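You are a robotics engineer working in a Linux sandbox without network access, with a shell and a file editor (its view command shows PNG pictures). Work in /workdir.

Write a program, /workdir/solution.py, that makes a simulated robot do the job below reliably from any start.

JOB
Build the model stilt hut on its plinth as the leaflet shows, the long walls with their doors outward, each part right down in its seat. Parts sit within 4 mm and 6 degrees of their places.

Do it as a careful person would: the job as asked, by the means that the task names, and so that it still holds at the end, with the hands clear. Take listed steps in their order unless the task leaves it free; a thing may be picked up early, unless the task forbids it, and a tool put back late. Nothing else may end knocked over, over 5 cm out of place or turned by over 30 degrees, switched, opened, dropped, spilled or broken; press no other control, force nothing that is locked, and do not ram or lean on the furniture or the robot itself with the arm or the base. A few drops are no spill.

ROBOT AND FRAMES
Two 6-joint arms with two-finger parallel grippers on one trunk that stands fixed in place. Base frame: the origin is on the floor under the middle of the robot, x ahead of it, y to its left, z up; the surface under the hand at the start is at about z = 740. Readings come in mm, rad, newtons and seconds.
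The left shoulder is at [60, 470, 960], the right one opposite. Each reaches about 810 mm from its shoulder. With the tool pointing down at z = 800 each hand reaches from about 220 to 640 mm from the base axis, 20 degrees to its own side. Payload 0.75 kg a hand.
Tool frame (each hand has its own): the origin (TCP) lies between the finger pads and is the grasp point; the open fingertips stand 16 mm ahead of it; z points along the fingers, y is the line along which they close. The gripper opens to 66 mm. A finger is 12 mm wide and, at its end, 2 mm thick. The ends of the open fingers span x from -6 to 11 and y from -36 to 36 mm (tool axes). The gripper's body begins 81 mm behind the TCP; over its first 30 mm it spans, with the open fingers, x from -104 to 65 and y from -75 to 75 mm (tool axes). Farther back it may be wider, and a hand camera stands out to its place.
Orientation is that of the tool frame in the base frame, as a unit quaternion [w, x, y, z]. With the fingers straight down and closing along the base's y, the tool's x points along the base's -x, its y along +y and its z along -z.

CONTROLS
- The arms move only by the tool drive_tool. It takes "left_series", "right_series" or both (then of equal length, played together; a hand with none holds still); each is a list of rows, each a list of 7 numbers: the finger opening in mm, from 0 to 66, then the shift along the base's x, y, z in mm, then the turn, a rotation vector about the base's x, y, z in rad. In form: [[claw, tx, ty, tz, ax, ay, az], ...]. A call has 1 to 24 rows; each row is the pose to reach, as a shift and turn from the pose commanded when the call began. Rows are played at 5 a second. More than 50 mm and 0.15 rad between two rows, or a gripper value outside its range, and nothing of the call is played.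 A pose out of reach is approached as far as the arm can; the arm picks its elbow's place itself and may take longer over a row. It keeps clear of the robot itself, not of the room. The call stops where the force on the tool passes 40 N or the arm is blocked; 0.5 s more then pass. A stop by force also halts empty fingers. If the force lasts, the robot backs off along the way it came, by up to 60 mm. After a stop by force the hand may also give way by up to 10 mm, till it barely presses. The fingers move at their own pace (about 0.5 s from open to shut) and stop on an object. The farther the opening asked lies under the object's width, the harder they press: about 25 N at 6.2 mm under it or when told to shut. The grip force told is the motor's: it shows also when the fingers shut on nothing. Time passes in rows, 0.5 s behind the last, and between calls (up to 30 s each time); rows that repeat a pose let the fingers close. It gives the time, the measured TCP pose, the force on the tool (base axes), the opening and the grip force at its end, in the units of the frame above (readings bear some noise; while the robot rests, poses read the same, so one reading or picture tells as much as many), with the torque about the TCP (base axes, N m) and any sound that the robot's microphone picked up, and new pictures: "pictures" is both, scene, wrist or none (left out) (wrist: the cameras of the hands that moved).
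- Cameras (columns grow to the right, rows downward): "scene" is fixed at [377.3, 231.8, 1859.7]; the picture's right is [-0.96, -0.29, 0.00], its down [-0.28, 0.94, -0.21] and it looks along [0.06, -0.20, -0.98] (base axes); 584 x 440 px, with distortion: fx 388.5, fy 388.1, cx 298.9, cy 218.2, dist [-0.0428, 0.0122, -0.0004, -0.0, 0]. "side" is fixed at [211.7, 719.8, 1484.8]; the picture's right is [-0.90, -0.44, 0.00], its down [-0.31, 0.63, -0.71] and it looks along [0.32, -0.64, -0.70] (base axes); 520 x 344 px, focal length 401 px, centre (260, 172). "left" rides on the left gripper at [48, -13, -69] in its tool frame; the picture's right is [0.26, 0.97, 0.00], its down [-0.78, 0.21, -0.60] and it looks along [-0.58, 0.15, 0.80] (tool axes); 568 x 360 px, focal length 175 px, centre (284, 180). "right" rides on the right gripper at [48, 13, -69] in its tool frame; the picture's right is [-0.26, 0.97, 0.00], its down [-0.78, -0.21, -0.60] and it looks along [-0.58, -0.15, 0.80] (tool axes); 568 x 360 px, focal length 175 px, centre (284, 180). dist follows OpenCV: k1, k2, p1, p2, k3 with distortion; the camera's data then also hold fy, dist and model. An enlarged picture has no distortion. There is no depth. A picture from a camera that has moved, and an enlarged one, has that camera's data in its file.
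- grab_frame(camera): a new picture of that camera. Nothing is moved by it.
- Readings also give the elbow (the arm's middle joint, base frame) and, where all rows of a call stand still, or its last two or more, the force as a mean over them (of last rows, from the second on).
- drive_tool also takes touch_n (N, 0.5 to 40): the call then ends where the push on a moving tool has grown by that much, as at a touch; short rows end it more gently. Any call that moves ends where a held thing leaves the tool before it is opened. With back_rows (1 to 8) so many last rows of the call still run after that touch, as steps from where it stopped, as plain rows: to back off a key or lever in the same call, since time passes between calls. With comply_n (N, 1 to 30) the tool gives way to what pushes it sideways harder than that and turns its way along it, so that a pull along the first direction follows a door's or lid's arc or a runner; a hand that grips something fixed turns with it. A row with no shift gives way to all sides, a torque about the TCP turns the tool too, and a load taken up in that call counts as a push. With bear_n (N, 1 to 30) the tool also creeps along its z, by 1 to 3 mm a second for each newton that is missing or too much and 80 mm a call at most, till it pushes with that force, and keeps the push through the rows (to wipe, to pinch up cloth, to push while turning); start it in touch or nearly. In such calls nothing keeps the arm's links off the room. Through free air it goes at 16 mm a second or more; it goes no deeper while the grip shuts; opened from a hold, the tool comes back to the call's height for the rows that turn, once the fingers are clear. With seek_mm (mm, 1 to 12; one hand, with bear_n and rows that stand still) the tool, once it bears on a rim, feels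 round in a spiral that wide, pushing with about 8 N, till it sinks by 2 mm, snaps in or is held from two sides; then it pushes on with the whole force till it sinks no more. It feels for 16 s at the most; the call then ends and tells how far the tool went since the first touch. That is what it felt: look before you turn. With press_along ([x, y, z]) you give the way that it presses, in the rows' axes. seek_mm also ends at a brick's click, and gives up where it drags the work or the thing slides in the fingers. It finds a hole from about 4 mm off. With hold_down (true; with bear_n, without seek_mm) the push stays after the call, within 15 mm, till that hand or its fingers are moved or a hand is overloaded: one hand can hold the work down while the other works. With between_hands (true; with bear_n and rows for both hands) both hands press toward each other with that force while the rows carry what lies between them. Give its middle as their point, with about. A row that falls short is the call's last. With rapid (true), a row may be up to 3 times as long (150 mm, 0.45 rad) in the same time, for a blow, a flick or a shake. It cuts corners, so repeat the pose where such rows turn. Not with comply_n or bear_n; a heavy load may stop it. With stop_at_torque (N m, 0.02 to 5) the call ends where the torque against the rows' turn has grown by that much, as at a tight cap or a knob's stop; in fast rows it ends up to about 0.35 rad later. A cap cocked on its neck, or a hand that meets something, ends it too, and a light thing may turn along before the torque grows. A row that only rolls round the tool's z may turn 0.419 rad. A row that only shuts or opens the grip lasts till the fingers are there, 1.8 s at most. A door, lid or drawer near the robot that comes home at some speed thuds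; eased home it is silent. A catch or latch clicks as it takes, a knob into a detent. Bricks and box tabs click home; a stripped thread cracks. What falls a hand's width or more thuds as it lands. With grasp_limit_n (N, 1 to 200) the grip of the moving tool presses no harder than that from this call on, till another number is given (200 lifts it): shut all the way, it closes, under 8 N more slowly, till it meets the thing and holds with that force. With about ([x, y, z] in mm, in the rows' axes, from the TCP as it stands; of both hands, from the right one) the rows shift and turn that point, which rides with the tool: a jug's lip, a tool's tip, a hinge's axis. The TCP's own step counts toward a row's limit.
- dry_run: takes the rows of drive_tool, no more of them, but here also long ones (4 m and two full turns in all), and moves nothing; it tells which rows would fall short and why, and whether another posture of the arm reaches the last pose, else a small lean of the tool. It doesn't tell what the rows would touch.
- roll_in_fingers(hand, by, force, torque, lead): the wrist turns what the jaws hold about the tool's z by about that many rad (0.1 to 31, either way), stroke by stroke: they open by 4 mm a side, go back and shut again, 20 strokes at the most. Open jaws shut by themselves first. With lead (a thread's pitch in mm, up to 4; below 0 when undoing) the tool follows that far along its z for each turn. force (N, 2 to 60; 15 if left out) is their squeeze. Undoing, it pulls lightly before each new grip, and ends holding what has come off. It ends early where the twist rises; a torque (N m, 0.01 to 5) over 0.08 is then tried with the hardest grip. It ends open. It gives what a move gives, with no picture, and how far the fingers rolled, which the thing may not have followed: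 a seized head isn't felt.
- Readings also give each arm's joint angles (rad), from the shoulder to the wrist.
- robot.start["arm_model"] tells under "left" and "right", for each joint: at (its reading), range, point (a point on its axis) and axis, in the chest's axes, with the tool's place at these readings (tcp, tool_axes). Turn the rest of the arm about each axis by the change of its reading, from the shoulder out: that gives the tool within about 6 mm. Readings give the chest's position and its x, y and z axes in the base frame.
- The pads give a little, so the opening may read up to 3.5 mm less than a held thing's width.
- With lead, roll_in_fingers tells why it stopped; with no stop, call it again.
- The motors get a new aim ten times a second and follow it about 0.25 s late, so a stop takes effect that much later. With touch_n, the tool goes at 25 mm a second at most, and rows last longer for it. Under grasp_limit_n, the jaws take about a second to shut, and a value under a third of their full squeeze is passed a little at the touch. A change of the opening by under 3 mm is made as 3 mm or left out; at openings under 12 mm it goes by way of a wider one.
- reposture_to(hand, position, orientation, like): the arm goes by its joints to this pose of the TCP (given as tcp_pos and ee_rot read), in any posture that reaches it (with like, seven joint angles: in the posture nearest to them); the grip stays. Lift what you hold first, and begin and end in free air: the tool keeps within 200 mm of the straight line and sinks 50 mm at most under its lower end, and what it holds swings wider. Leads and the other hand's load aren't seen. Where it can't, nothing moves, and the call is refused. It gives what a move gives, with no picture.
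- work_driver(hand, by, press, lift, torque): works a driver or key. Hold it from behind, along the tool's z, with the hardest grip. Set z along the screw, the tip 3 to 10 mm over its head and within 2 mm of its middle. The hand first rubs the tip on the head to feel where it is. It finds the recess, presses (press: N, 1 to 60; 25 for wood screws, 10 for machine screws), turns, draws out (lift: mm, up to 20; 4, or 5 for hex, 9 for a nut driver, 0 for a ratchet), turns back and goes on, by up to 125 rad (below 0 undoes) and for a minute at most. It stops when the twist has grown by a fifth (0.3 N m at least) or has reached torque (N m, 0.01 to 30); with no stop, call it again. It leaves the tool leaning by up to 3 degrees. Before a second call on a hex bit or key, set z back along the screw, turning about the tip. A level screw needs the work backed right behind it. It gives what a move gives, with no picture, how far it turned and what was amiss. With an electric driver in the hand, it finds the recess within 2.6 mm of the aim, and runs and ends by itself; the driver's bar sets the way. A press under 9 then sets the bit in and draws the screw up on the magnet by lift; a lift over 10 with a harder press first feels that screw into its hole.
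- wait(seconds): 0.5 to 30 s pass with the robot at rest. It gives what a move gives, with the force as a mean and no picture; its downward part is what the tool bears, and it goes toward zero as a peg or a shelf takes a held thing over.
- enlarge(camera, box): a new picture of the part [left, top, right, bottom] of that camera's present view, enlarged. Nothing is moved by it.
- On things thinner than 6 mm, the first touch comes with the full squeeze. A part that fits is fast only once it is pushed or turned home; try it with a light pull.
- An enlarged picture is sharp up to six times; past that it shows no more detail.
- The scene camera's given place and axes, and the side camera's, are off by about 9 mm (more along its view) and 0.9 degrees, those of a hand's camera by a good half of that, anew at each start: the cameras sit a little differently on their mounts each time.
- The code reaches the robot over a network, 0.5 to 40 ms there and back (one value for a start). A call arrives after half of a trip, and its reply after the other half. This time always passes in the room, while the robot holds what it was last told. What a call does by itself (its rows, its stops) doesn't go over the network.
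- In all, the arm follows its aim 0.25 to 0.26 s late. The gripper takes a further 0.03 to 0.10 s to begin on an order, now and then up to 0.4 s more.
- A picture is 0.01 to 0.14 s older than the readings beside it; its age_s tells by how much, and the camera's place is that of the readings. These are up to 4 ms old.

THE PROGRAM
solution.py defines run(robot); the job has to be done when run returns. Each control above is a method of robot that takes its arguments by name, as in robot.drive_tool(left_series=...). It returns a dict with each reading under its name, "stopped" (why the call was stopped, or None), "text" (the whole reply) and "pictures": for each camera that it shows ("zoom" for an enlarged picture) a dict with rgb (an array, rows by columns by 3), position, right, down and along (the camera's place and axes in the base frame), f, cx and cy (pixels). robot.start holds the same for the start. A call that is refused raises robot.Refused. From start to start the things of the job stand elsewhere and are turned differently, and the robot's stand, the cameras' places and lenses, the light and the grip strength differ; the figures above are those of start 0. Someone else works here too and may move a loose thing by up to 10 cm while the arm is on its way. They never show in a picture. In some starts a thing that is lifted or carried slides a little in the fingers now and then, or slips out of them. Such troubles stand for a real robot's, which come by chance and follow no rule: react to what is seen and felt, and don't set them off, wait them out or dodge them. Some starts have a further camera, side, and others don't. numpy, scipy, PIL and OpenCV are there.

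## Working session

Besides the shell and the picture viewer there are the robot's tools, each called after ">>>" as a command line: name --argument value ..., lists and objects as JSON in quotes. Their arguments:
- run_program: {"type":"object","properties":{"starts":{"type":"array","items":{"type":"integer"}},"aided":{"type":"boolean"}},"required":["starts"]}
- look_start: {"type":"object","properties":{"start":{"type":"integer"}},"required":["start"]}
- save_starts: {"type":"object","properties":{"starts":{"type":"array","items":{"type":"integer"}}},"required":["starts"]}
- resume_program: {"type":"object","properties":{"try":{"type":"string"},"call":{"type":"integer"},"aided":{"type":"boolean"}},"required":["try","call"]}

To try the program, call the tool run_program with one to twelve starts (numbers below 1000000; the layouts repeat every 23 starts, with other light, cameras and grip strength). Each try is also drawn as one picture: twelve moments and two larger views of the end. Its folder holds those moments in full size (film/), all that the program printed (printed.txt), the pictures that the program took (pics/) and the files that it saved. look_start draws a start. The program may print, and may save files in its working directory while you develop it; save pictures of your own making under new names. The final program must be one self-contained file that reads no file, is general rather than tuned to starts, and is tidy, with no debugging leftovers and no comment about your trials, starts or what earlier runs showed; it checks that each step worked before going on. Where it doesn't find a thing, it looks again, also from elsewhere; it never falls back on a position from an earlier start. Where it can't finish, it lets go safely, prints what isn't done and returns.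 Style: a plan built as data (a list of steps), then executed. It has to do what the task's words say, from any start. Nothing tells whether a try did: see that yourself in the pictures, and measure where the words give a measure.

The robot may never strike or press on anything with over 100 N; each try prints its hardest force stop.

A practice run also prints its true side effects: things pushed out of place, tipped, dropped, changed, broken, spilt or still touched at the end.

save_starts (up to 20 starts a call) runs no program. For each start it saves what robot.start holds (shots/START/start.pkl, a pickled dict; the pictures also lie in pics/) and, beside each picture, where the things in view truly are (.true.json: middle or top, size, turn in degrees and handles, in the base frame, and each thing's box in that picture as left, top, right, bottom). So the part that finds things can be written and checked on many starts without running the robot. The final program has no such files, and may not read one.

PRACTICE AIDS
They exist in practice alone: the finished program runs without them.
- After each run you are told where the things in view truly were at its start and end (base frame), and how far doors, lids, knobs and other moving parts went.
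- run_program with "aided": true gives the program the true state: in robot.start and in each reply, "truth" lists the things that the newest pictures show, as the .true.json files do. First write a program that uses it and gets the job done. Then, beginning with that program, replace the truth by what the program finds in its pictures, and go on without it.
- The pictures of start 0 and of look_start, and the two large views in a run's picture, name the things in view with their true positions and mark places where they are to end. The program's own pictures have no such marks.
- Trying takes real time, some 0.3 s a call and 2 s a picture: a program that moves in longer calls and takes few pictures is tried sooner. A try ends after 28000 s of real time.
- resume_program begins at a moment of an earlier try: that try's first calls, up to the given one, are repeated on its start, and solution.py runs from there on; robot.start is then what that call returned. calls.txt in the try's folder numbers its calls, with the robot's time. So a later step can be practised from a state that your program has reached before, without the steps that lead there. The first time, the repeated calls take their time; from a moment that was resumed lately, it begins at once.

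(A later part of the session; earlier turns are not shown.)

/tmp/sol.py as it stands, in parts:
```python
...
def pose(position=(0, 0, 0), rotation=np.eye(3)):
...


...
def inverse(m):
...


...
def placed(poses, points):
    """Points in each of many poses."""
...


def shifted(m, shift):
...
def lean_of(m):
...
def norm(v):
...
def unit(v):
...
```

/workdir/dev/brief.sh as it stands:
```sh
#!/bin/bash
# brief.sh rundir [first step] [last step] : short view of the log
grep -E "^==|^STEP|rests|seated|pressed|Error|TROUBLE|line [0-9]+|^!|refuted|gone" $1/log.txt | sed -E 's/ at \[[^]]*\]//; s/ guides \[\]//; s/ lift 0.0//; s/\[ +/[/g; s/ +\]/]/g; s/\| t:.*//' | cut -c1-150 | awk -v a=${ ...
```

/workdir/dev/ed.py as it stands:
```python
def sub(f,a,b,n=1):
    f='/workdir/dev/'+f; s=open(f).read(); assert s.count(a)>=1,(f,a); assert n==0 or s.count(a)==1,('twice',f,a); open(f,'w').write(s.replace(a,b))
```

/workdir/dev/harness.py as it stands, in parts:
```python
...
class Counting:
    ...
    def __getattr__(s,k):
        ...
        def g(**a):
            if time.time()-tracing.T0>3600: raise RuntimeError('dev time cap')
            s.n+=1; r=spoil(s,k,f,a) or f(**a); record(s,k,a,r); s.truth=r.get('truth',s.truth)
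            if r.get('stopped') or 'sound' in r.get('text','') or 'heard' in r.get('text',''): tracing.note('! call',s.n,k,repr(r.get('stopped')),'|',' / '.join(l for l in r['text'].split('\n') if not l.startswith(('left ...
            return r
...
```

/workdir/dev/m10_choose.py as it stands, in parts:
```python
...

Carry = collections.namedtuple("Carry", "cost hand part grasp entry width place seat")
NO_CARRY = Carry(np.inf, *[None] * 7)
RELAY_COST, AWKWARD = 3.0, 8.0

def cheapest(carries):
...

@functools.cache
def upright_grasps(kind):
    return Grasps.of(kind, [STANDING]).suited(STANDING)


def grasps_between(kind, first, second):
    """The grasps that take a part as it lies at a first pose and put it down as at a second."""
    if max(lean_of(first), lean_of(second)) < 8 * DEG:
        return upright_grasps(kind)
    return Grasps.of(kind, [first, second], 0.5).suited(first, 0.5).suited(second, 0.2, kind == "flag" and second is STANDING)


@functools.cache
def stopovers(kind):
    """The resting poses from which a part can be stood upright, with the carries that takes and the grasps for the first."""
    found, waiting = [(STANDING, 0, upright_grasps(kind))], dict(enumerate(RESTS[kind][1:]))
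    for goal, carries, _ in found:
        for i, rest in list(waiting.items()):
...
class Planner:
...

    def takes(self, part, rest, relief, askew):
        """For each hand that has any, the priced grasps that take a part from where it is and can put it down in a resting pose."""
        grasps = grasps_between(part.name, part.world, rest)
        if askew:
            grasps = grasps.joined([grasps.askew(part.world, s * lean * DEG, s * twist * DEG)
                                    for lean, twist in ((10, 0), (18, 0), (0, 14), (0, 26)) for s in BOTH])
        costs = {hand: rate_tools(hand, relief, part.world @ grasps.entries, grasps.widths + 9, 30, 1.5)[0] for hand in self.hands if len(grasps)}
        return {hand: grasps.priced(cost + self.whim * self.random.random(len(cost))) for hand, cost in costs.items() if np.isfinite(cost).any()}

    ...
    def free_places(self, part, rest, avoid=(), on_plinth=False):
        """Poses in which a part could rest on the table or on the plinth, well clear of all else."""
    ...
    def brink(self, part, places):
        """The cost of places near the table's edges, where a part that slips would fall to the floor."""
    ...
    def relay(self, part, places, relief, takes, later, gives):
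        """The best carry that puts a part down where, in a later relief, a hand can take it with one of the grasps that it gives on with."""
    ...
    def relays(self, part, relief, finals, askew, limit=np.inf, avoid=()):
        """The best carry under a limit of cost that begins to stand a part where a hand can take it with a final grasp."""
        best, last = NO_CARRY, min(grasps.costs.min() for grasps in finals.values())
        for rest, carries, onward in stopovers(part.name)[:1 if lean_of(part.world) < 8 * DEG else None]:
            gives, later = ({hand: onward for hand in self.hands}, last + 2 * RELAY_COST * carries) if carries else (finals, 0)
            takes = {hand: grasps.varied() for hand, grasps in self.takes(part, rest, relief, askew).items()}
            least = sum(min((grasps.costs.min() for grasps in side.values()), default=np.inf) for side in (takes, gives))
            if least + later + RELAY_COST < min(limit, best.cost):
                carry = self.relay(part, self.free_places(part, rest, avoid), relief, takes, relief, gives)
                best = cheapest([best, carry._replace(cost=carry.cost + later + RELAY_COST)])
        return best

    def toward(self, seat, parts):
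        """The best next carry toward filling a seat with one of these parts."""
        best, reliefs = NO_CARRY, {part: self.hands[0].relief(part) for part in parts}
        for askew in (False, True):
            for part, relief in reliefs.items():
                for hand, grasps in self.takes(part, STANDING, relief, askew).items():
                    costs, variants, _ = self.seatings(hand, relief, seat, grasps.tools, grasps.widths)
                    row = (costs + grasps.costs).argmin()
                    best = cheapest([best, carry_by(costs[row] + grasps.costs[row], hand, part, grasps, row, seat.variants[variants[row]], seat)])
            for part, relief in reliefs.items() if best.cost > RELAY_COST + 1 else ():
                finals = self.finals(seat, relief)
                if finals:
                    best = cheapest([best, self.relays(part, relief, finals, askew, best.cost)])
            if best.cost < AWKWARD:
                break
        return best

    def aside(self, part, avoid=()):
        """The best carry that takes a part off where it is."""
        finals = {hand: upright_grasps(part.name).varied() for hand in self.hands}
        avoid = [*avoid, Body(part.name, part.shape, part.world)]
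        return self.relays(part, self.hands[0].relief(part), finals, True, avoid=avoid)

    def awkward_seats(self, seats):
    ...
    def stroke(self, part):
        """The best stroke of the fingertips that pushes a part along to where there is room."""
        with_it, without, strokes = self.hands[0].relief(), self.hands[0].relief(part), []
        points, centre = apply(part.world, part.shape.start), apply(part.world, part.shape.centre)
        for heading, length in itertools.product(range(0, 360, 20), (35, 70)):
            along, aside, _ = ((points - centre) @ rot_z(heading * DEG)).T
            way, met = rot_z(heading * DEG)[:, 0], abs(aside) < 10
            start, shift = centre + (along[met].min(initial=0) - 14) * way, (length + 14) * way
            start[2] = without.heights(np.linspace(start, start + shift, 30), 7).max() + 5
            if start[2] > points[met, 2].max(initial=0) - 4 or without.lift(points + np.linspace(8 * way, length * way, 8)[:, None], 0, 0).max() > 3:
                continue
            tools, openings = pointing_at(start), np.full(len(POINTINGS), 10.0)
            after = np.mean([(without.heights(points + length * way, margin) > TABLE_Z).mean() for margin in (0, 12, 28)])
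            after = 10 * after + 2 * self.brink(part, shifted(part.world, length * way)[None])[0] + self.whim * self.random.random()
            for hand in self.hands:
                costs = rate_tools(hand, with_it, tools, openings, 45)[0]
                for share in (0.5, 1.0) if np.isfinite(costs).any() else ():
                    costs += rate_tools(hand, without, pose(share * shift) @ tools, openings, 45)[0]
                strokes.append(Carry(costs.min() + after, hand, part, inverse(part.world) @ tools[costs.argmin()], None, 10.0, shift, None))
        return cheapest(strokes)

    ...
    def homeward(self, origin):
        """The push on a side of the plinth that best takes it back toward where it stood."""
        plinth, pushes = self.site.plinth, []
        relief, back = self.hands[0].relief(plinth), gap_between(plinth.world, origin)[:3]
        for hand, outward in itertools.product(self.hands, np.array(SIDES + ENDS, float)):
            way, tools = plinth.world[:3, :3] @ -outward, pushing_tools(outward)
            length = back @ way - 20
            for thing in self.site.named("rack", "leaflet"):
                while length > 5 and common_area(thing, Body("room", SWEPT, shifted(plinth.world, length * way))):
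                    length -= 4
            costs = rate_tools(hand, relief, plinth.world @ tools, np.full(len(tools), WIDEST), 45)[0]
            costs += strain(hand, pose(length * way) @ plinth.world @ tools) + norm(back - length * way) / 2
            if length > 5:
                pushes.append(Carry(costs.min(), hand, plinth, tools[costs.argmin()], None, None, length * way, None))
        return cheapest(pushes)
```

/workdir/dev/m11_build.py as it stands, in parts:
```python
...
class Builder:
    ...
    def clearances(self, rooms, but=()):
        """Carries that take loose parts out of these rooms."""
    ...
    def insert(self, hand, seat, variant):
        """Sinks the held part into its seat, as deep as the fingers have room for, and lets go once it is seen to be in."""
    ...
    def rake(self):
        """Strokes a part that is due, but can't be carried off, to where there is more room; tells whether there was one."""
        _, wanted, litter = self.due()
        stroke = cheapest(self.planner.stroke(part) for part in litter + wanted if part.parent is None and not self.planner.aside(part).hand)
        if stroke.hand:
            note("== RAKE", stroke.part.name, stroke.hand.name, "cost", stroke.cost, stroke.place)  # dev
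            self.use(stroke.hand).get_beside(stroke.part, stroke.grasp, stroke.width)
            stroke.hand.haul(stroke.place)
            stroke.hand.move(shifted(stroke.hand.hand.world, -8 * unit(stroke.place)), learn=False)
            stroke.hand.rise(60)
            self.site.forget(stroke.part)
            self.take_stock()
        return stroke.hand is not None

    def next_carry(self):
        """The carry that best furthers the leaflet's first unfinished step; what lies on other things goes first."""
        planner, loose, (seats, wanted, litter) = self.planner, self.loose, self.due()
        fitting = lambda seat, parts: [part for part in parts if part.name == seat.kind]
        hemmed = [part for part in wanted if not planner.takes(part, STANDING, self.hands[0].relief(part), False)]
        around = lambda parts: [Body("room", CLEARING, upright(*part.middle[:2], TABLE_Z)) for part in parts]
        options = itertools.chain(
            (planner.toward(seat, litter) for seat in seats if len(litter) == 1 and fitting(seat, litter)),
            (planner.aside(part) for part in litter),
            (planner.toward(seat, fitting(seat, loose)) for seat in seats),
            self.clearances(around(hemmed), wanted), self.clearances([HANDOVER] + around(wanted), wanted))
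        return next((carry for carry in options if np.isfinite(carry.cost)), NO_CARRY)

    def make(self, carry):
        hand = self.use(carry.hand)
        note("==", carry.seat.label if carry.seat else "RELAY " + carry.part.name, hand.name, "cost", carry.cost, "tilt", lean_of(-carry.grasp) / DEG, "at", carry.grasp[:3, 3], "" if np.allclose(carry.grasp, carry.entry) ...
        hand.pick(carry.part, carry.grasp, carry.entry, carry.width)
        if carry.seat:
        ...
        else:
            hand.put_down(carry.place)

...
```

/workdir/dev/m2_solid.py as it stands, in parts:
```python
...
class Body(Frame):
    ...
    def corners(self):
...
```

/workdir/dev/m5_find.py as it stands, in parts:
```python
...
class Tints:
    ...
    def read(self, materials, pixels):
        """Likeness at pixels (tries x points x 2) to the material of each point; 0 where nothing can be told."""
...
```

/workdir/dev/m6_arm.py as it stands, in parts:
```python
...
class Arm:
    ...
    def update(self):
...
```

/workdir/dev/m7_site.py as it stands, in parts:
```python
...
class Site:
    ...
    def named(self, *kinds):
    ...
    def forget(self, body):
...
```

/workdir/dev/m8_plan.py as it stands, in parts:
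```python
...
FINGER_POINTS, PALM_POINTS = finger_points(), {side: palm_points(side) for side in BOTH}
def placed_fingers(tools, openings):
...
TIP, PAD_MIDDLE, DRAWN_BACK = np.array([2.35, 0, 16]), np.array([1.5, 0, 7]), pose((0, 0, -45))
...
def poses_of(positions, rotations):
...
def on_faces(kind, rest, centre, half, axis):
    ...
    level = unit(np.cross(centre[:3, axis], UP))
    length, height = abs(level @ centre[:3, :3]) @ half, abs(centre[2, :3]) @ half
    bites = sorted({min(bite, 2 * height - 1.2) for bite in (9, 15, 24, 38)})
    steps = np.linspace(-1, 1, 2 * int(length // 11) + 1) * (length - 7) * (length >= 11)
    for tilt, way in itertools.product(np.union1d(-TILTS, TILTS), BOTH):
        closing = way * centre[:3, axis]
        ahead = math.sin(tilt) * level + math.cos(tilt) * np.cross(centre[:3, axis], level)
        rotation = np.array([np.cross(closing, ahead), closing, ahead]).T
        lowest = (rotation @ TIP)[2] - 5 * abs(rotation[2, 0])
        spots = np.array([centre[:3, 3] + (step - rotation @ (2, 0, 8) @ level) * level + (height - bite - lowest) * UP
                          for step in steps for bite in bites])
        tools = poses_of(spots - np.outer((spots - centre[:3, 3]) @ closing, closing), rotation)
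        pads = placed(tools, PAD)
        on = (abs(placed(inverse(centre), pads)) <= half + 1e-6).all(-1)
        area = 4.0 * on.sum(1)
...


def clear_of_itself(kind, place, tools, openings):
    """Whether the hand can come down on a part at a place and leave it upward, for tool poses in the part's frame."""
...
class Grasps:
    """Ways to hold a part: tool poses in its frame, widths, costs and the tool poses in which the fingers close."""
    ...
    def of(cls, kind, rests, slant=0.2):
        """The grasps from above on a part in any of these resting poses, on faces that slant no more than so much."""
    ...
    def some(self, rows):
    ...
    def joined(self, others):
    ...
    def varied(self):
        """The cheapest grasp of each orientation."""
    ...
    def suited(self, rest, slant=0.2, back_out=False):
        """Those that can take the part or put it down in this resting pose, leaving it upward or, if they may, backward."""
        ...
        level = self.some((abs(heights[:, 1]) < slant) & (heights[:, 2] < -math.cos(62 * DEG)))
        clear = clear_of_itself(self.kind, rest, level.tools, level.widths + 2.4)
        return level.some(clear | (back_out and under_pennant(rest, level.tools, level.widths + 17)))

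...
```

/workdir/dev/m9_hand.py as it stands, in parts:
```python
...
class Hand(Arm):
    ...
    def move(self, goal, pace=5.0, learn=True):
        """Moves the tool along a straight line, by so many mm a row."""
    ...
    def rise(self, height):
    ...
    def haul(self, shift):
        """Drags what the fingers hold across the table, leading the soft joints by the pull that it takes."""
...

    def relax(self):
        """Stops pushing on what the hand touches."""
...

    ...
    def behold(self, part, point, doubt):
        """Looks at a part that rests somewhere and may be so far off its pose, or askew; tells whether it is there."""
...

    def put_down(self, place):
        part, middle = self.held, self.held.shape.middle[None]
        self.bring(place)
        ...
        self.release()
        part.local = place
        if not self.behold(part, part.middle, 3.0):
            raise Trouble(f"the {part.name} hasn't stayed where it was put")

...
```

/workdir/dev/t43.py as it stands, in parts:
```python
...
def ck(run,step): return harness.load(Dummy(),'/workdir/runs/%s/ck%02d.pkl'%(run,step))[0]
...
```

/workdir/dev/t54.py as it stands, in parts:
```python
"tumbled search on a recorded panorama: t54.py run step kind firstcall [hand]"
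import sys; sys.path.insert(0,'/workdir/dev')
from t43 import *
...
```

```bash
cd /workdir; grep -vE "^  (hover|lower|alone|each|in hand|#)" runs/049_start55/log.txt | cut -c1-200 | head -70
```

```text
STEP 23 _18_(stairs) call 1019
== stairs left cost 1.74 tilt 23.0 at [ 0.   16.07 38.8 ]  t 1066.8
  look stairs [  0.9 327.6] vote 0.95 all [  1.   331.88] bias [-0.06 -0.06  0.21  0.09 -0.14 -0.01] sd [1.02 1.04 0.05 0.05 0.05 0.4 ]
  look stairs [  0.9  359.32] vote 0.94 all [  1.   310.08] bias [-0.02 -0.41 -0.41  0.15 -0.22 -0.06] sd [0.85 0.86 0.05 0.05 0.05 0.38]
  gripped 29.1 30.0 [ 0.51 -0.13 -0.33  0.   -0.   -0.  ]
! call 1040 drive_tool 'stopped in row 14 (left hand): the held thing left the tool; the commanded pose is now the measured one' | left joints allow a turn about the tool's z of: [5.061, -1.047] / hea
TROUBLE the stairs has slipped out of the fingers
  plinth 1.32 [-0.04  0.25  0.    0.08 -0.03 -0.  ]
stairs [(1.7, 493, 158, 746, 131, 'r'), (1.53, 492, 156, 750, 130, 'T'), (1.49, 487, 143, 774, 97, 'T')]
== RAKE stairs left cost 0.62 [ 46.04 -16.76   0.  ]
  look stairs [  0.73 212.36] vote 0.9 all [  0.97 384.04] bias [ 0.22  0.5   0.42  0.02 -0.08 -0.02] sd [0.86 0.5  0.57 0.05 0.28 0.24]
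  haul 0.0 [ 1.82 -1.43 -1.  ] [ 7.69  1.61  4.03 -0.25 -1.51 -0.25] 10.1 [-7.7  7.6  4.1]
  haul 10.67 [ 1.18 -0.9  -1.4 ] [ 2.57 -2.12  1.6  -0.4  -0.89 -0.09] 10.1 [-8.4  7.6  3.8]
  haul 17.81 [ 1.08 -0.26 -1.58] [ 0.4  -2.54  0.73 -0.48 -0.3  -0.27] 10.1 [-8.8  8.   3.7]
  haul 23.06 [ 0.58 -0.45 -1.42] [ 1.99  0.75 -0.66 -0.29 -0.4   0.22] 10.1 [-9.4  8.3  3.3]
  haul 28.67 [ 0.6  -0.47 -1.25] [-0.06  0.07 -0.67 -0.31 -0.43  0.32] 10.1 [-9.4  9.3  2.7]
  haul 32.58 [ 0.77 -0.12 -1.13] [-0.69 -1.4  -0.47 -0.32 -0.35  0.31] 10.1 [-9.   7.6  3.8]
  haul 36.42 [ 0.58 -0.24 -1.13] [ 0.73  0.49  0.   -0.25 -0.34  0.19] 10.1 [-10.4   7.7   3.2]
  haul 40.93 [ 0.66 -0.14 -1.05] [-0.3  -0.41 -0.35 -0.27 -0.31  0.25] 10.1 [-9.4  9.3  4.2]
  haul 44.79 [ 0.47 -0.26 -0.95] [ 0.78  0.46 -0.38 -0.26 -0.25  0.26] 10.1 [-10.3   9.    3.3]
  plinth 1.33 [-0.1   0.35 -0.   -0.01 -0.    0.01]
stairs [(1.66, 521, 166, 746, 131, 'r'), (1.55, 521, 166, 748, 130, 'T'), (1.5, 515, 153, 772, 98, 'T')]
== RAKE stairs left cost 0.8 [37.54 31.5   0.  ]
  look stairs [  0.67 180.64] vote 0.9 all [  0.87 272.44] bias [ 0.15  0.15 -0.45  0.07 -0.01  0.03] sd [0.88 0.51 0.58 0.05 0.28 0.24]
  haul 0.0 [ 1.3   0.93 -0.21] [14.95 21.7   0.85  1.38 -0.96  0.68] 10.1 [-6.5  5.9  3.9]
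  haul 29.4 [ 0.3  -0.07 -0.03] [ 6.27 12.49 -0.72  0.97 -0.62  0.35] 10.1 [-10.7   7.2   3.5]
  haul 46.23 [ 0.48 -0.49  0.35] [-0.72  1.66 -1.52 -0.01  0.   -0.24] 10.1 [-10.7   7.3   3.6]
  plinth 1.34 [-0.45  0.6  -0.   -0.01 -0.    0.06]
stairs [(1.71, 551, 184, 746, 131, 'r'), (1.57, 551, 183, 749, 130, 'T'), (1.47, 546, 172, 769, 93, 'T')]
== RAKE stairs left cost 0.69 [  8.51 -48.26   0.  ]
  look stairs [ 0.69 93.92] vote 0.45 all [  0.98 128.76] bias [ 0.24  0.22 -0.56 -0.22  0.03  0.15] sd [1.05 0.76 0.86 0.05 0.64 0.56]
  haul 0.0 [ 1.52 -1.95 -0.84] [ -4.27 -19.59   3.37  -1.68  -0.1   -0.76] 10.1 [-10.6   5.    2.9]
  haul 22.55 [ 1.31 -0.95 -1.53] [ 0.86 -9.05  2.75 -1.31 -0.19 -0.14] 10.1 [-12.1   6.1   4.7]
  haul 35.61 [ 0.61 -0.58 -1.88] [ 2.79 -1.52  1.39 -0.57  0.05 -0.06] 10.1 [-12.4   6.4   3.5]
  haul 41.59 [ 0.2  -0.53 -1.82] [ 1.62 -0.19 -0.24 -0.54  0.01 -0.12] 10.1 [-12.4   5.4   4.1]
  haul 46.05 [ 0.61 -0.06 -1.36] [-1.63 -1.86 -1.85 -0.31  0.6  -0.12] 10.1 [-12.5   6.7   3.4]
  plinth 1.34 [-0.43  0.59 -0.   -0.01 -0.    0.05]
stairs [(1.71, 555, 149, 746, 131, 'r'), (1.39, 552, 148, 746, 131, 'r'), (1.35, 548, 134, 773, 95, 'T')]
== RAKE stairs left cost 1.08 [49.  0.  0.]
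  look stairs [  0.73 192.84] vote 0.91 all [  0.81 211.32] bias [ 0.3   0.12  0.25 -0.06 -0.26  0.05] sd [0.94 0.54 0.62 0.05 0.28 0.24]
  haul 0.0 [ 2.   -1.   -0.53] [10.78  8.68  2.12  0.33 -1.25  0.14] 10.1 [-10.5   7.8   3.8]
  haul 14.78 [ 1.04 -1.18 -0.79] [ 3.82  0.72  1.06 -0.06 -0.82 -0.18] 10.1 [-11.    8.6   2.8]
  haul 22.6 [ 1.28 -0.18 -0.67] [-0.93 -4.73 -0.51 -0.46 -0.2  -0.41] 10.1 [-11.9   7.8   2.5]
  haul 25.68 [ 0.76 -0.54 -0.61] [ 2.08  1.46 -0.24  0.02 -0.27 -0.26] 10.1 [-12.6   8.4   4. ]
  haul 31.75 [ 0.71 -0.26 -0.46] [ 0.18 -1.13 -0.59  0.08 -0.24 -0.17] 10.1 [-12.4   9.4   3.5]
  haul 35.93 [ 0.83  0.24 -0.31] [-0.47 -1.99 -0.6   0.13 -0.31 -0.28] 10.1 [-13.7   9.3   3.3]
  haul 39.46 [ 0.08 -0.56 -0.05] [ 3.    3.19 -1.03  0.56 -0.39 -0.13] 10.1 [-13.3   9.2   2.4]
  haul 46.47 [0.69 0.44 0.12] [-2.44 -4.33 -0.69 -0.43 -0.08 -0.36] 10.1 [-14.4   9.1   3. ]
  haul 46.56 [-0.09 -0.4   0.06] [ 3.1   3.37  0.25  0.52 -0.34 -0.12] 10.1 [-14.4   9.3   2.4]
  plinth 1.34 [-0.6   0.63 -0.   -0.01 -0.    0.1 ]
stairs [(1.68, 597, 157, 746, 131, 'r'), (1.4, 588, 141, 776, 99, 'T'), (1.39, 597, 155, 749, 131, 'T')]
== RAKE stairs left cost 1.08 [ 24.5  -42.44   0.  ]
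  look stairs [  0.98 175.  ] vote 0.91 all [ 0.99 26.56] bias [ 0.12  0.11 -0.27 -0.    0.02  0.  ] sd [1.11 0.81 0.93 0.05 0.45 0.39]
  haul 0.0 [ 2.5  -1.6  -0.53] [ -4.05 -17.     2.1   -1.44  -0.43  -0.85] 10.1 [-11.8   6.6   3.4]
  haul 16.7 [ 2.02 -0.6  -0.88] [ 1.92 -7.08  1.4  -0.69 -0.81 -0.74] 10.1 [-12.6   6.5   2.8]
  haul 27.79 [ 1.2  -0.77 -1.04] [ 3.27  0.68  0.67 -0.16 -0.71 -0.25] 10.1 [-13.5   8.3   3.6]
  haul 32.84 [ 1.32 -0.03 -0.91] [-0.45 -2.94 -0.55 -0.4  -0.25 -0.32] 10.1 [-13.1   7.9   4. ]
  haul 39.16 [ 1.   -0.46 -0.63] [ 1.28  1.72 -1.11  0.08 -0.26 -0.18] 10.1 [-14.6   8.3   3.6]
  haul 42.3 [ 0.81 -0.22 -0.54] [ 0.76 -0.98 -0.35 -0.05 -0.45 -0.33] 10.1 [-14.2   8.7   3.2]
  plinth 1.33 [-0.55  0.6  -0.   -0.01 -0.    0.07]
stairs [(1.67, 618, 148, 746, 131, 'r'), (1.5, 617, 149, 746, 131, 'r'), (1.39, 606, 130, 781, 20, 'T')]
== RAKE stairs left cost 1.99 [  8.51 -48.26   0.  ]
  look stairs [  0.96 134.44] vote 0.87 all [0. 0.] bias [ 0.09 -0.03 -0.16 -0.01  0.   -0.01] sd [1.27 1.22 1.33 1.77 2.27 0.95]
  haul 0.0 [ 1.52 -1.95 -0.47] [ -9.95 -24.88   1.88  -1.21  -0.2   -1.85] 10.1 [-12.4   6.8   3.6]
  haul 26.77 [ 2.52 -0.95 -0.91] [ -4.43 -12.2    1.75  -0.78  -0.11  -0.91] 10.1 [-9.5  6.5  4. ]
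  haul 42.02 [ 2.08 -1.13 -1.24] [ 1.77  0.72  1.33 -0.01 -0.4  -0.28] 10.1 [-13.8  10.7   4.4]
  haul 45.61 [ 1.95 -0.63 -1.24] [ 0.53 -2.04 -0.02 -0.13 -0.46 -0.3 ] 10.1 [-14.   10.    4.1]
  plinth 1.34 [-0.6   0.62 -0.   -0.01 -0.    0.09]
stairs [(1.81, 633, 138, 746, 131, 'r'), (1.73, 634, 139, 746, 131, 'r'), (1.47, 621, 121, 779, 72, 'T')]
== RAKE stairs left cost 2.19 [  8.51 -48.26   0.  ]
```

```bash
cd /workdir; grep -c HAUL runs/048_start55/log.txt; grep -E "HAUL|hauled" runs/048_start55/log.txt; cat > /tmp/e.py <<'EOF'
import sys; sys.path.insert(0,'/workdir/dev')
from ed import sub
sub('m10_choose.py','''Carry = collections.namedtuple("Carry", "cost hand part grasp entry width place seat")
NO_CARRY = Carry(np.inf, *[None] * 7)
''','''Carry = collections.namedtuple("Carry", "cost hand part grasp entry width place seat tilt", defaults=[None] * 7 + [np.eye(4)])
NO_CARRY = Carry(np.inf)
''')
sub('m10_choose.py','''@functools.cache
def seating_tools():''','''@functools.cache
def teeterings(kind):
    """Turns of a standing part about an edge of its base, from which it sinks back onto it: angle, pivot and axis."""
    shape, found = SHAPES[kind], []
    for outward in np.array(SIDES + ENDS, float):
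        pivot = outward * (shape.corners[shape.corners[:, 2] < 0.1] @ outward).max()
        most = math.atan2((pivot - shape.centre) @ outward, shape.centre[2])
        found += [(angle, pivot, np.cross(UP, outward)) for angle in most - np.array([10, 24, 38]) * DEG if angle > 15 * DEG]
    return found


def turn_about(angle, pivot, axis):
    return pose(pivot, rot(angle * axis)) @ pose(-pivot)


@functools.cache
def seating_tools():''')
sub('m10_choose.py','''    def toward(self, seat, parts):''','''    def tipping(self, part):
        """The best carry that lets a part sink onto its base from one of its edges, for one that no grasp turns far enough."""
        relief, carries = self.hands[0].relief(part), []
        for angle, pivot, axis in teeterings(part.name) if lean_of(part.world) > 90 * DEG else ():
            tilt, takes = turn_about(angle, pivot, axis), {}
            for hand, grasps in self.takes(part, STANDING @ tilt, relief, False).items():
                for sunk in (turn_about(share * angle, pivot, axis) for share in (0.8, 0.6, 0.4)):
                    grasps = grasps.some(clear_of_itself(part.name, STANDING @ sunk, inverse(sunk) @ tilt @ grasps.tools, grasps.widths + 9))
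                takes.update({hand: grasps.varied()} if len(grasps) else {})
            if takes:
                carry = self.relay(part, self.free_places(part, STANDING) @ tilt, relief, takes, relief, takes)
                carries.append(carry._replace(cost=carry.cost + 4 * angle, tilt=tilt))
        return cheapest(carries)

    def toward(self, seat, parts):''')
sub('m10_choose.py','''        return self.relays(part, self.hands[0].relief(part), finals, True, avoid=avoid)
''','''        carry = self.relays(part, self.hands[0].relief(part), finals, True, avoid=avoid)
        return carry if carry.hand else self.tipping(part)
''')
sub('m10_choose.py','''None, 10.0, shift, None))''','''None, 10.0, shift))''')
sub('m10_choose.py','''None, None, length * way, None))''','''None, None, length * way))''')
sub('m10_choose.py','''            after = 10 * after + 2 * self.brink(part, shifted(part.world, length * way)[None])[0] + self.whim * self.random.random()
''','''            after = 10 * after + norm((centre + length * way - HANDOVER.middle)[:2]) / 50 + self.whim * self.random.random()
            after += 2 * self.brink(part, shifted(part.world, length * way)[None])[0]
''')
sub('m9_hand.py','''    def put_down(self, place):
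        part, middle''','''    def put_down(self, place, tilt):
        """Sets the held part down at a place, where it is to sink back from a tilt."""
        part, middle''')
sub('m9_hand.py','''        part.local = place
        if not self.behold(part, part.middle, 3.0):''','''        part.local, part.tumbled = place @ inverse(tilt), False
        if not self.behold(part, part.middle, 3.0 + 4 * lean_of(tilt)):''')
sub('m11_build.py','''hand.put_down(carry.place)''','''hand.put_down(carry.place, carry.tilt)''')
sub('m11_build.py','''            self.clearances(around(hemmed), wanted), self''','''            (planner.tipping(part) for part in wanted), self.clearances(around(hemmed), wanted), self''')
sub('m11_build.py','''            stroke.hand.haul(stroke.place)
            stroke.hand.move(shifted(stroke.hand.hand.world, -8 * unit(stroke.place)), learn=False)
            stroke.hand.rise(60)
''','''            stroke.hand.sweep(stroke.place)
''')
sub('m9_hand.py','''    def relax(self):''','''    def sweep(self, shift):
        """Pushes a light thing along with the fingertips and leaves it."""
        for step in (shift, -8 * unit(shift)):
            self.move(shifted(self.hand.world, step), learn=False)
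        self.rise(60)

    def relax(self):''')
EOF
python3 /tmp/e.py
cat > dev/t56.py <<'EOF'
"recovery plans for all rests at a few places"
import sys; sys.path.insert(0,'/workdir/dev')
from t54 import *
b=ck('048_start55',23); s=b.site; rnd=np.random.default_rng(int(sys.argv[1]))
for t in s.named('stairs'): s.forget(t)
for kind in sys.argv[2:]:
  for rest in RESTS[kind][1:]:
    out=[]; t0=time.time()
    for i in range(8):
        part=Body(kind,SHAPES[kind],rest); P=b.planner.free_places(part,rest); P=P[(abs(P[:,1,3])<330)&(P[:,0,3]<650)&(P[:,0,3]>330)]
        part.local=P[rnd.integers(len(P))]; s.things.append(part); c=b.planner.aside(part); s.things.remove(part)
        out.append('%.0f%s'%(c.cost,'' if lean_of(c.tilt)==0 else 't%.0f'%(lean_of(c.tilt)/DEG)))
    print(kind,rest[2,:3].round(1),out,'%.0fs'%(time.time()-t0),flush=True)
EOF
(python3 dev/t56.py 0 deck roof > /tmp/o1 & python3 dev/t56.py 0 stairs boat >/tmp/o2 & python3 dev/t56.py 0 flag stilt >/tmp/o3 & python3 dev/t56.py 0 wall beam > /tmp/o4 & python3 dev/t56.py 0 railing end > /tmp/o5; wait); cat /tmp/o[1-5]; nproc
```

```text
2
== HAUL left cost 8.06 tilt 32.0 [-24.6 -42.7  24.1] [-41.36  -7.29   0.  ] [571.82 -31.78 740.01] -90.37
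== HAUL left cost 5.0 tilt 23.0 [-24.6 -42.7  24.1] [-36.37 -21.     0.  ] [522.1  -27.63 740.  ] -91.27
  hauled [-37.19 -18.91   0.     0.     0.     4.25]
deck [-0.  -0.3 -1. ] ['inf', 'inf', 'inf', 'inf', 'inf', 'inf', 'inf', 'inf'] 17s
roof [-1.  0.  0.] ['12', 'inf', 'inf', '6', '6', '6', '11', '11'] 14s
roof [1. 0. 0.] ['7', '6', '12', '7', '10', '11', '11', '5'] 18s
roof [-0.  -0.7 -0.7] ['inf', 'inf', 'inf', '6t34', '6t34', '6t34', '6t48', 'inf'] 26s
roof [ 0.   0.7 -0.7] ['7t48', '6t34', 'inf', 'inf', 'inf', 'inf', '9t62', '6t34'] 23s
stairs [-1.  0.  0.] ['inf', 'inf', 'inf', 'inf', '6', '6', 'inf', '6'] 19s
stairs [1. 0. 0.] ['inf', '11', '6', '6', 'inf', '6', '7', '9'] 23s
stairs [-0. -1.  0.] ['inf', '5', 'inf', '5', '5', '5', '10', 'inf'] 23s
stairs [ 0.   0.8 -0.7] ['inf', '6t34', '7t34', '6t34', 'inf', '6t34', '6t34', 'inf'] 39s
boat [-0. -1.  0.] ['11', '12', '6', '6', '11', '6', '17', '16'] 12s
boat [0. 1. 0.] ['12', '6', '11', '6', '6', '11', '11', '11'] 12s
boat [-0.  0. -1.] ['11t69', '10t69', 'inf', '13t69', '11t69', '9t69', '9t69', '11t69'] 14s
flag [0.2 1.  0. ] ['inf', 'inf', 'inf', '5', '5', '5', '11', '10'] 36s
flag [-0.6  0.8 -0. ] ['11', '12', 'inf', '5', '5', '5', '6', '6'] 37s
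flag [-1.  0.  0.] ['6', '6', '6', 'inf', '11', '6', '6', '5'] 34s
flag [-0.6 -0.8 -0. ] ['6', '12', '5', '7', '11', '5', '5', '9'] 30s
flag [ 0.2 -1.   0. ] ['17', '8', '5', '5', '5', '11', '5', '6'] 23s
stilt [-1.  0.  0.] ['12', '12', '6', '6', '6', '5', '12', '11'] 12s
wall [-0. -1.  0.] ['15', 'inf', '15', '15', '15', '15', '18', '15'] 24s
wall [0. 1. 0.] ['15', '15', '15', '19', '16', '19', '15', '15'] 27s
wall [-1.  0.  0.] ['14', '15', '14', '7', '7', '8', '9', '14'] 46s
wall [1. 0. 0.] ['14', '7', '7', '7', '14', '7', '7', '14'] 38s
beam [-1.  0.  0.] ['14', '13', '15', '14', '21', '14', '13', '14'] 25s
beam [1. 0. 0.] ['14', '16', '14', '13', '13', '13', '14', '14'] 17s
beam [-0. -1.  0.] ['5', '9', '5', 'inf', '7', '8', '11', '5'] 9s
beam [0. 1. 0.] ['5', '5', '5', '11', '5', '5', '11', '5'] 10s
railing [-1.   0.  -0.1] ['13', '13', '13', '14', '13', '13', '15', '14'] 25s
railing [ 1.   0.  -0.1] ['13', '14', '14', '14', '13', '13', '13', '14'] 23s
railing [-0. -1.  0.] ['7', '7', '12', '9', '6', '12', '7', '12'] 35s
railing [0. 1. 0.] ['6', 'inf', '13', '6', '6', '7', '7', '6'] 31s
railing [-0.  0. -1.] ['13', '13', '18', '13', '13', '13', '14', '13'] 29s
end [-1.  0.  0.] ['inf', '12', '5', '5', '5', '11', '5', '5'] 11s
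end [1. 0. 0.] ['7', '11', 'inf', '11', 'inf', '6', '11', '11'] 9s
end [-0. -1.  0.] ['inf', '5', '5', '5', '11', '5', '5', '10'] 17s
end [0. 1. 0.] ['7', '5', '11', '10', '11', '5', '5', 'inf'] 14s
end [-0.  0. -1.] ['12', '12', '12', '14', '11', '11', '12', '11'] 11s
2
```

```bash
cd /workdir; cat > /tmp/e.py <<'EOF'
import sys; sys.path.insert(0,'/workdir/dev')
from ed import sub
s=open('dev/m10_choose.py').read()
a=s.index('@functools.cache\ndef stopovers'); b=s.index('@functools.cache\ndef seating_tools')
s=s[:a]+'''def turn_about(angle, pivot, axis):
    return pose(pivot, rot(angle * axis)) @ pose(-pivot)


def teeterings(kind, first):
    """Tilts about an edge of its base from which a part sinks back onto it, each with the grasps that get it there from a first pose."""
    shape = SHAPES[kind]
    for outward in np.array(SIDES + ENDS, float):
        pivot, axis = outward * (shape.corners[shape.corners[:, 2] < 0.1] @ outward).max(), np.cross(UP, outward)
        for angle in math.atan2((pivot - shape.centre) @ outward, shape.centre[2]) - np.array([7, 22, 38]) * DEG:
            tilt = turn_about(angle, pivot, axis)
            grasps = grasps_between(kind, first, STANDING @ tilt)
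            for sunk in (turn_about(share * angle, pivot, axis) for share in (0.8, 0.6, 0.4)):
                grasps = grasps.some(clear_of_itself(kind, STANDING @ sunk, inverse(sunk) @ tilt @ grasps.tools, grasps.widths + 9))
            if angle > 15 * DEG and len(grasps):
                yield tilt, grasps


@functools.cache
def stopovers(kind):
    """The resting poses from which a part can be stood upright, with the carries that takes and the grasps for the first."""
    found, waiting = [(STANDING, 0, upright_grasps(kind))], dict(enumerate(RESTS[kind][1:]))
    for goal, carries, _ in found:
        for i, rest in list(waiting.items()):
            grasps = grasps_between(kind, rest, goal)
            if len(grasps):
                found.append((waiting.pop(i), carries + 1, grasps.varied()))
    for rest in waiting.values():
        ways = [grasps for _, grasps in teeterings(kind, rest)]
        found += [(rest, 3, ways[0].joined(ways[1:]).varied())] if ways else []
    return found


'''+s[b:]
a=s.index('    def tipping'); b=s.index('    def toward')
s=s[:a]+s[b:]
open('dev/m10_choose.py','w').write(s)
sub('m10_choose.py','''    def takes(self, part, rest, relief, askew):
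        """For each hand that has any, the priced grasps that take a part from where it is and can put it down in a resting pose."""
        grasps = grasps_between(part.name, part.world, rest)
''','''    def takes(self, part, rest, relief, askew, grasps=None):
        """For each hand that has any, the priced grasps that take a part from where it is and can put it down in a resting pose."""
        grasps = grasps or grasps_between(part.name, part.world, rest)
''')
sub('m10_choose.py','''                best = cheapest([best, carry._replace(cost=carry.cost + later + RELAY_COST)])
        return best
''','''                best = cheapest([best, carry._replace(cost=carry.cost + later + RELAY_COST)])
        for tilt, grasps in teeterings(part.name, part.world) if lean_of(part.world) > 100 * DEG else ():
            takes = {hand: grasps.varied() for hand, grasps in self.takes(part, None, relief, False, grasps).items()}
            if takes:
                carry = self.relay(part, self.free_places(part, STANDING, avoid) @ tilt, relief, takes, relief, takes)
                best = cheapest([best, carry._replace(cost=carry.cost + last + 4 * RELAY_COST + 2 * lean_of(tilt), tilt=tilt)])
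        return best
''')
sub('m10_choose.py','''        carry = self.relays(part, self.hands[0].relief(part), finals, True, avoid=avoid)
        return carry if carry.hand else self.tipping(part)
''','''        return self.relays(part, self.hands[0].relief(part), finals, True, avoid=avoid)
''')
sub('m11_build.py','''(planner.tipping(part) for part in wanted), ''','')
sub('m8_plan.py','''    steps = np.linspace(-1, 1, 2 * int(length // 11) + 1) * (length - 7) * (length >= 11)
''','''    steps = (-3, 0, 3) if length < 4 else np.linspace(-1, 1, 2 * int(length // 11) + 1) * (length - 7) * (length >= 11)
''')
EOF
python3 /tmp/e.py
cat > /tmp/t.py <<'EOF'
import sys; sys.path.insert(0,'/workdir/dev')
from t54 import *
r=RESTS['deck'][1]; print(r)
for angle in (80,70):
    tilt=turn_about(angle*DEG,np.array([88.2,0,0]),np.array([0,1.,0]))
    g=Grasps.of('deck',[r,STANDING@tilt],0.5); print(len(g)); g=g.suited(r,0.5); print(len(g)); g=g.suited(STANDING@tilt); print(len(g))
    for t in g.tools: print(lean_of(-(r@t))/DEG,lean_of(-(tilt@t))/DEG,t[:3,3],(r@t)[2,0],placed_fingers((r@t)[None],[65])[0,:,2].min(),placed(r@t,PALM_POINTS[1])[:,2].min())
print([(lean_of(t)/DEG,len(g)) for t,g in teeterings('deck',r)])
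EOF
python3 /tmp/t.py | head -50
```

```text
[[  1.    -0.     0.     0.  ]
 [  0.    -0.96   0.28   0.  ]
 [ -0.    -0.28  -0.96 755.19]
 [  0.     0.     0.     1.  ]]
866
0
0
868
0
0
[]
```

```bash
cd /workdir; cat > /tmp/e.py <<'EOF'
import sys; sys.path.insert(0,'/workdir/dev')
from ed import sub
sub('m8_plan.py','''    length, height = abs(level @ centre[:3, :3]) @ half, abs(centre[2, :3]) @ half
''','''    down = np.cross(centre[:3, axis], level)
    length, height = abs(np.array([level, down]) @ centre[:3, :3]) @ half
''')
sub('m8_plan.py','''math.cos(tilt) * np.cross(centre[:3, axis], level)
''','''math.cos(tilt) * down
''')
sub('m8_plan.py','''        lowest = (rotation @ TIP)[2] - 5 * abs(rotation[2, 0])
        spots = np.array([centre[:3, 3] + (step - rotation @ (2, 0, 8) @ level) * level + (height - bite - lowest) * UP
                          for step in steps for bite in bites])
        tools = poses_of(spots - np.outer((spots - centre[:3, 3]) @ closing, closing), rotation)
''','''        lowest = rotation @ TIP @ down + 5 * abs(rotation[:, 0] @ down)
        tools = poses_of([centre[:3, 3] + (step - rotation @ (2, 0, 8) @ level) * level + (bite - height - lowest) * down
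                          for step in steps for bite in bites], rotation)
''')
sub('m8_plan.py','''level.tools, level.widths + 2.4)
''','''level.tools, level.widths + 2.4 + 24 * abs((rest @ level.tools)[:, 2, 1]))
''')
EOF
python3 /tmp/e.py;  python3 /tmp/t.py | head -30; (python3 dev/t56.py 0 deck roof > /tmp/o1 & python3 dev/t56.py 0 stairs >/tmp/o2 ; wait); cat /tmp/o[1-2]
```

```text
[[  1.    -0.     0.     0.  ]
 [  0.    -0.96   0.28   0.  ]
 [ -0.    -0.28  -0.96 755.19]
 [  0.     0.     0.     1.  ]]
536
0
0
538
0
0
[(65.4558329397198, 1)]
deck [-0.  -0.3 -1. ] ['inf', 'inf', 'inf', 'inf', 'inf', '25t65', 'inf', 'inf'] 5s
roof [-1.  0.  0.] ['11', '10', '7', '11', '6', '5', '5', '6'] 8s
roof [1. 0. 0.] ['10', '5', '11', '12', '5', '7', '6', '12'] 7s
roof [-0.  -0.7 -0.7] ['18t65', '17t65', '20t65', '17t65', '17t65', '17t65', 'inf', '17t65'] 17s
roof [ 0.   0.7 -0.7] ['16t65', '17t50', '19t65', '17t65', '17t65', '17t65', '17t65', '23'] 19s
stairs [-1.  0.  0.] ['13', '5', '17', '6', '6', '5', '5', '6'] 14s
stairs [1. 0. 0.] ['6', '5', '11', '5', '6', '5', '14', '5'] 15s
stairs [-0. -1.  0.] ['6', '5', '10', '5', '5', '7', '10', '5'] 10s
stairs [ 0.   0.8 -0.7] ['17t51', '23', '22', '18t51', '22', '22', '22', '17t51'] 21s
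```

```bash
cd /workdir; cat > /tmp/t.py <<'EOF'
import sys; sys.path.insert(0,'/workdir/dev')
from t54 import *
r=RESTS['deck'][1]
def desc(t,tilt): print(round(lean_of(-(r@t))/DEG),round(lean_of(-(tilt@t))/DEG),t[:3,3],t[:3,2],round((r@t)[2,0],2),placed_fingers((r@t)[None],[65])[0,:,2].min().round(),placed(r@t,PALM_POINTS[1])[:,2].min().round(),clear_of_itself('deck',STANDING@tilt,t[None],np.array([59.])))
for tilt,g in teeterings('deck',r):
    print(tilt)
    for t in g.tools: desc(t,tilt)
tilt=turn_about(80*DEG,np.array([88.2,0,0]),np.array([0,1.,0]))
g=Grasps.of('deck',[r,STANDING@tilt],0.5).suited(r,0.5)
a=[lean_of(-(tilt@t)) for t in g.tools]
for i in np.argsort(a)[:14]: desc(g.tools[i],tilt)
EOF
python3 /tmp/t.py
```

```text
[[  0.42   0.    -0.91 -51.56]
 [  0.     1.     0.     0.  ]
 [  0.91   0.     0.42  80.23]
 [  0.     0.     0.     1.  ]]
59 57 [ 38.62   0.   -10.64] [-0.84  0.    0.54] -0.81 742.0 750.0 [ True]
```

```bash
cd /workdir; cat > /tmp/e.py <<'EOF'
import sys; sys.path.insert(0,'/workdir/dev')
from ed import sub
sub('m10_choose.py','''last + 4 * RELAY_COST + 2 * lean_of(tilt), tilt=tilt)''','''last + 3 * RELAY_COST + 5 * lean_of(tilt), tilt=tilt)''')
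sub('m10_choose.py','''np.array([7, 22, 38]) * DEG''','''np.array([10, 22, 38]) * DEG''')
sub('m11_build.py','''"" if np.allclose(carry.grasp, carry.entry) else "LEANED", ''','''"" if np.allclose(carry.grasp, carry.entry) else "LEANED", "" if lean_of(carry.part.world) < 0.1 else "FROM %d TO %d" % (lean_of(carry.part.world) / DEG, lean_of(carry.place) / DEG), ''')
EOF
python3 /tmp/e.py
```

```text
(no output)
```

>>> resume_program --try "048_start55" --call 1019

```text
start 55: the program ran to its end; ended at 1218 s after 126 calls; force stops 0; side effects: none; picture: runs/050_start55/film.png
truly, at the start (base frame, mm): hut plinth middle [577.0, -20.0, 755.0], turned -90.0 degrees; dark stilt middle [399.0, 255.0, 782.0], turned -97.0 degrees; dark stilt middle [393.0, 209.0, 782.0], turned -97.0 degrees; dark stilt middle [387.0, 164.0, 782.0], turned -97.0 degrees; dark stilt middle [381.0, 118.0, 782.0], turned -97.0 degrees; dark beam middle [402.0, -38.0, 754.0], turned -152.0 degrees; deck board middle [698.0, 241.0, 747.0], turned -168.0 degrees; long wall middle [404.0, -246.0, 768.0], turned -74.0 degrees; white end wall middle [673.0, -226.0, 764.0], turned -42.0 degrees; roof half middle [558.0, -403.0, 762.0], turned -144.0 degrees; white railing middle [455.0, -320.0, 756.0], turned -3.0 degrees; dark beam middle [523.0, 293.0, 754.0], turned 155.0 degrees; deck board middle [671.0, 400.0, 747.0], turned -35.0 degrees; long wall middle [507.0, -238.0, 768.0], turned -109.0 degrees; white end wall middle [575.0, -269.0, 764.0], turned -144.0 degrees; roof half middle [673.0, -363.0, 762.0], turned -5.0 degrees
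truly, at the end (base frame, mm): hut plinth middle [492.0, -33.0, 755.0], turned -84.0 degrees; dark stilt middle [482.0, -72.0, 784.0], turned -39.0 degrees; dark stilt middle [473.0, 12.0, 784.0], turned -23.0 degrees; dark beam middle [524.0, -67.0, 826.0], turned 96.0 degrees; deck board middle [491.0, -28.0, 833.0], turned 96.0 degrees; long wall middle [546.0, -22.0, 862.0], turned 96.0 degrees; white end wall middle [516.0, 17.0, 858.0], turned -84.0 degrees; roof half middle [522.0, -53.0, 906.0], turned -84.0 degrees; white railing middle [528.0, -104.0, 850.0], turned 96.0 degrees; dark beam middle [515.0, 17.0, 826.0], turned -84.0 degrees; deck board middle [548.0, -22.0, 833.0], turned -84.0 degrees; long wall middle [493.0, -28.0, 862.0], turned -84.0 degrees; white end wall middle [524.0, -66.0, 858.0], turned -84.0 degrees; roof half middle [517.0, 4.0, 906.0], turned 97.0 degrees; white railing middle [511.0, 54.0, 850.0], turned 96.0 degrees; white flag pole middle [402.0, 57.0, 802.0], turned 96.0 degrees
```

```bash
cd /workdir; bash dev/brief.sh runs/050_start55 | cut -c1-1500
```

```text
23 c1019 |== stairs left cost 1.74 tilt 23.0 t 1066.7 | rests 0.81 seen [[0.8, 0.3, 1.0]] | seated 0.88 [0.58 0.35 0.35 -0.1 0.05 0.21]
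24 c1066 |== flagpole left cost 0.63 tilt 12.0 t 1111.9 | rests 0.18 seen [[0.4, 0.5, 0.1]] | seated 0.9 [-0.12 0.17 -0.07 0.24 0.07 0.2]
25 c1115
26 c1115 |== inspect left railing | seated 0.9 [0.21 -0.31 0.49 -0. -0.12 -0.32] |== inspect right railing | seated 0.9 [0.07 0.43 0.22 0.01 -0.76 -0.22] |== inspect left roof half | seated 0.71 [0.13 0.18 0.41 0.01 0.02 0.5] |== inspect right roof half | seated 0.76 [0.43 -0.15 -0.04 -0.17 -0.05 0.37] |== inspect boat | seated 0.79 [0.53 -0.17 -0.04 -1.66 -0.6 0.74] |== inspect stairs | seated 0.86 [0.42 0.77 -0.13 -0.12 0.3 0.37] |== inspect flagpole | seated 0.9 [-0.25 0.3 -0.25 0.18 0.04 0.15]
27 c1142
```

```bash
cd /workdir; sed -i 's/tracing.T0>3600/tracing.T0>5400/' dev/harness.py; echo '{"chaos":{"p":0.33,"stilt":0.12}}' > dev/cfg.json; mkdir -p bak/r050 && cp dev/m*.py dev/harness.py bak/r050/
```

```text
(no output)
```

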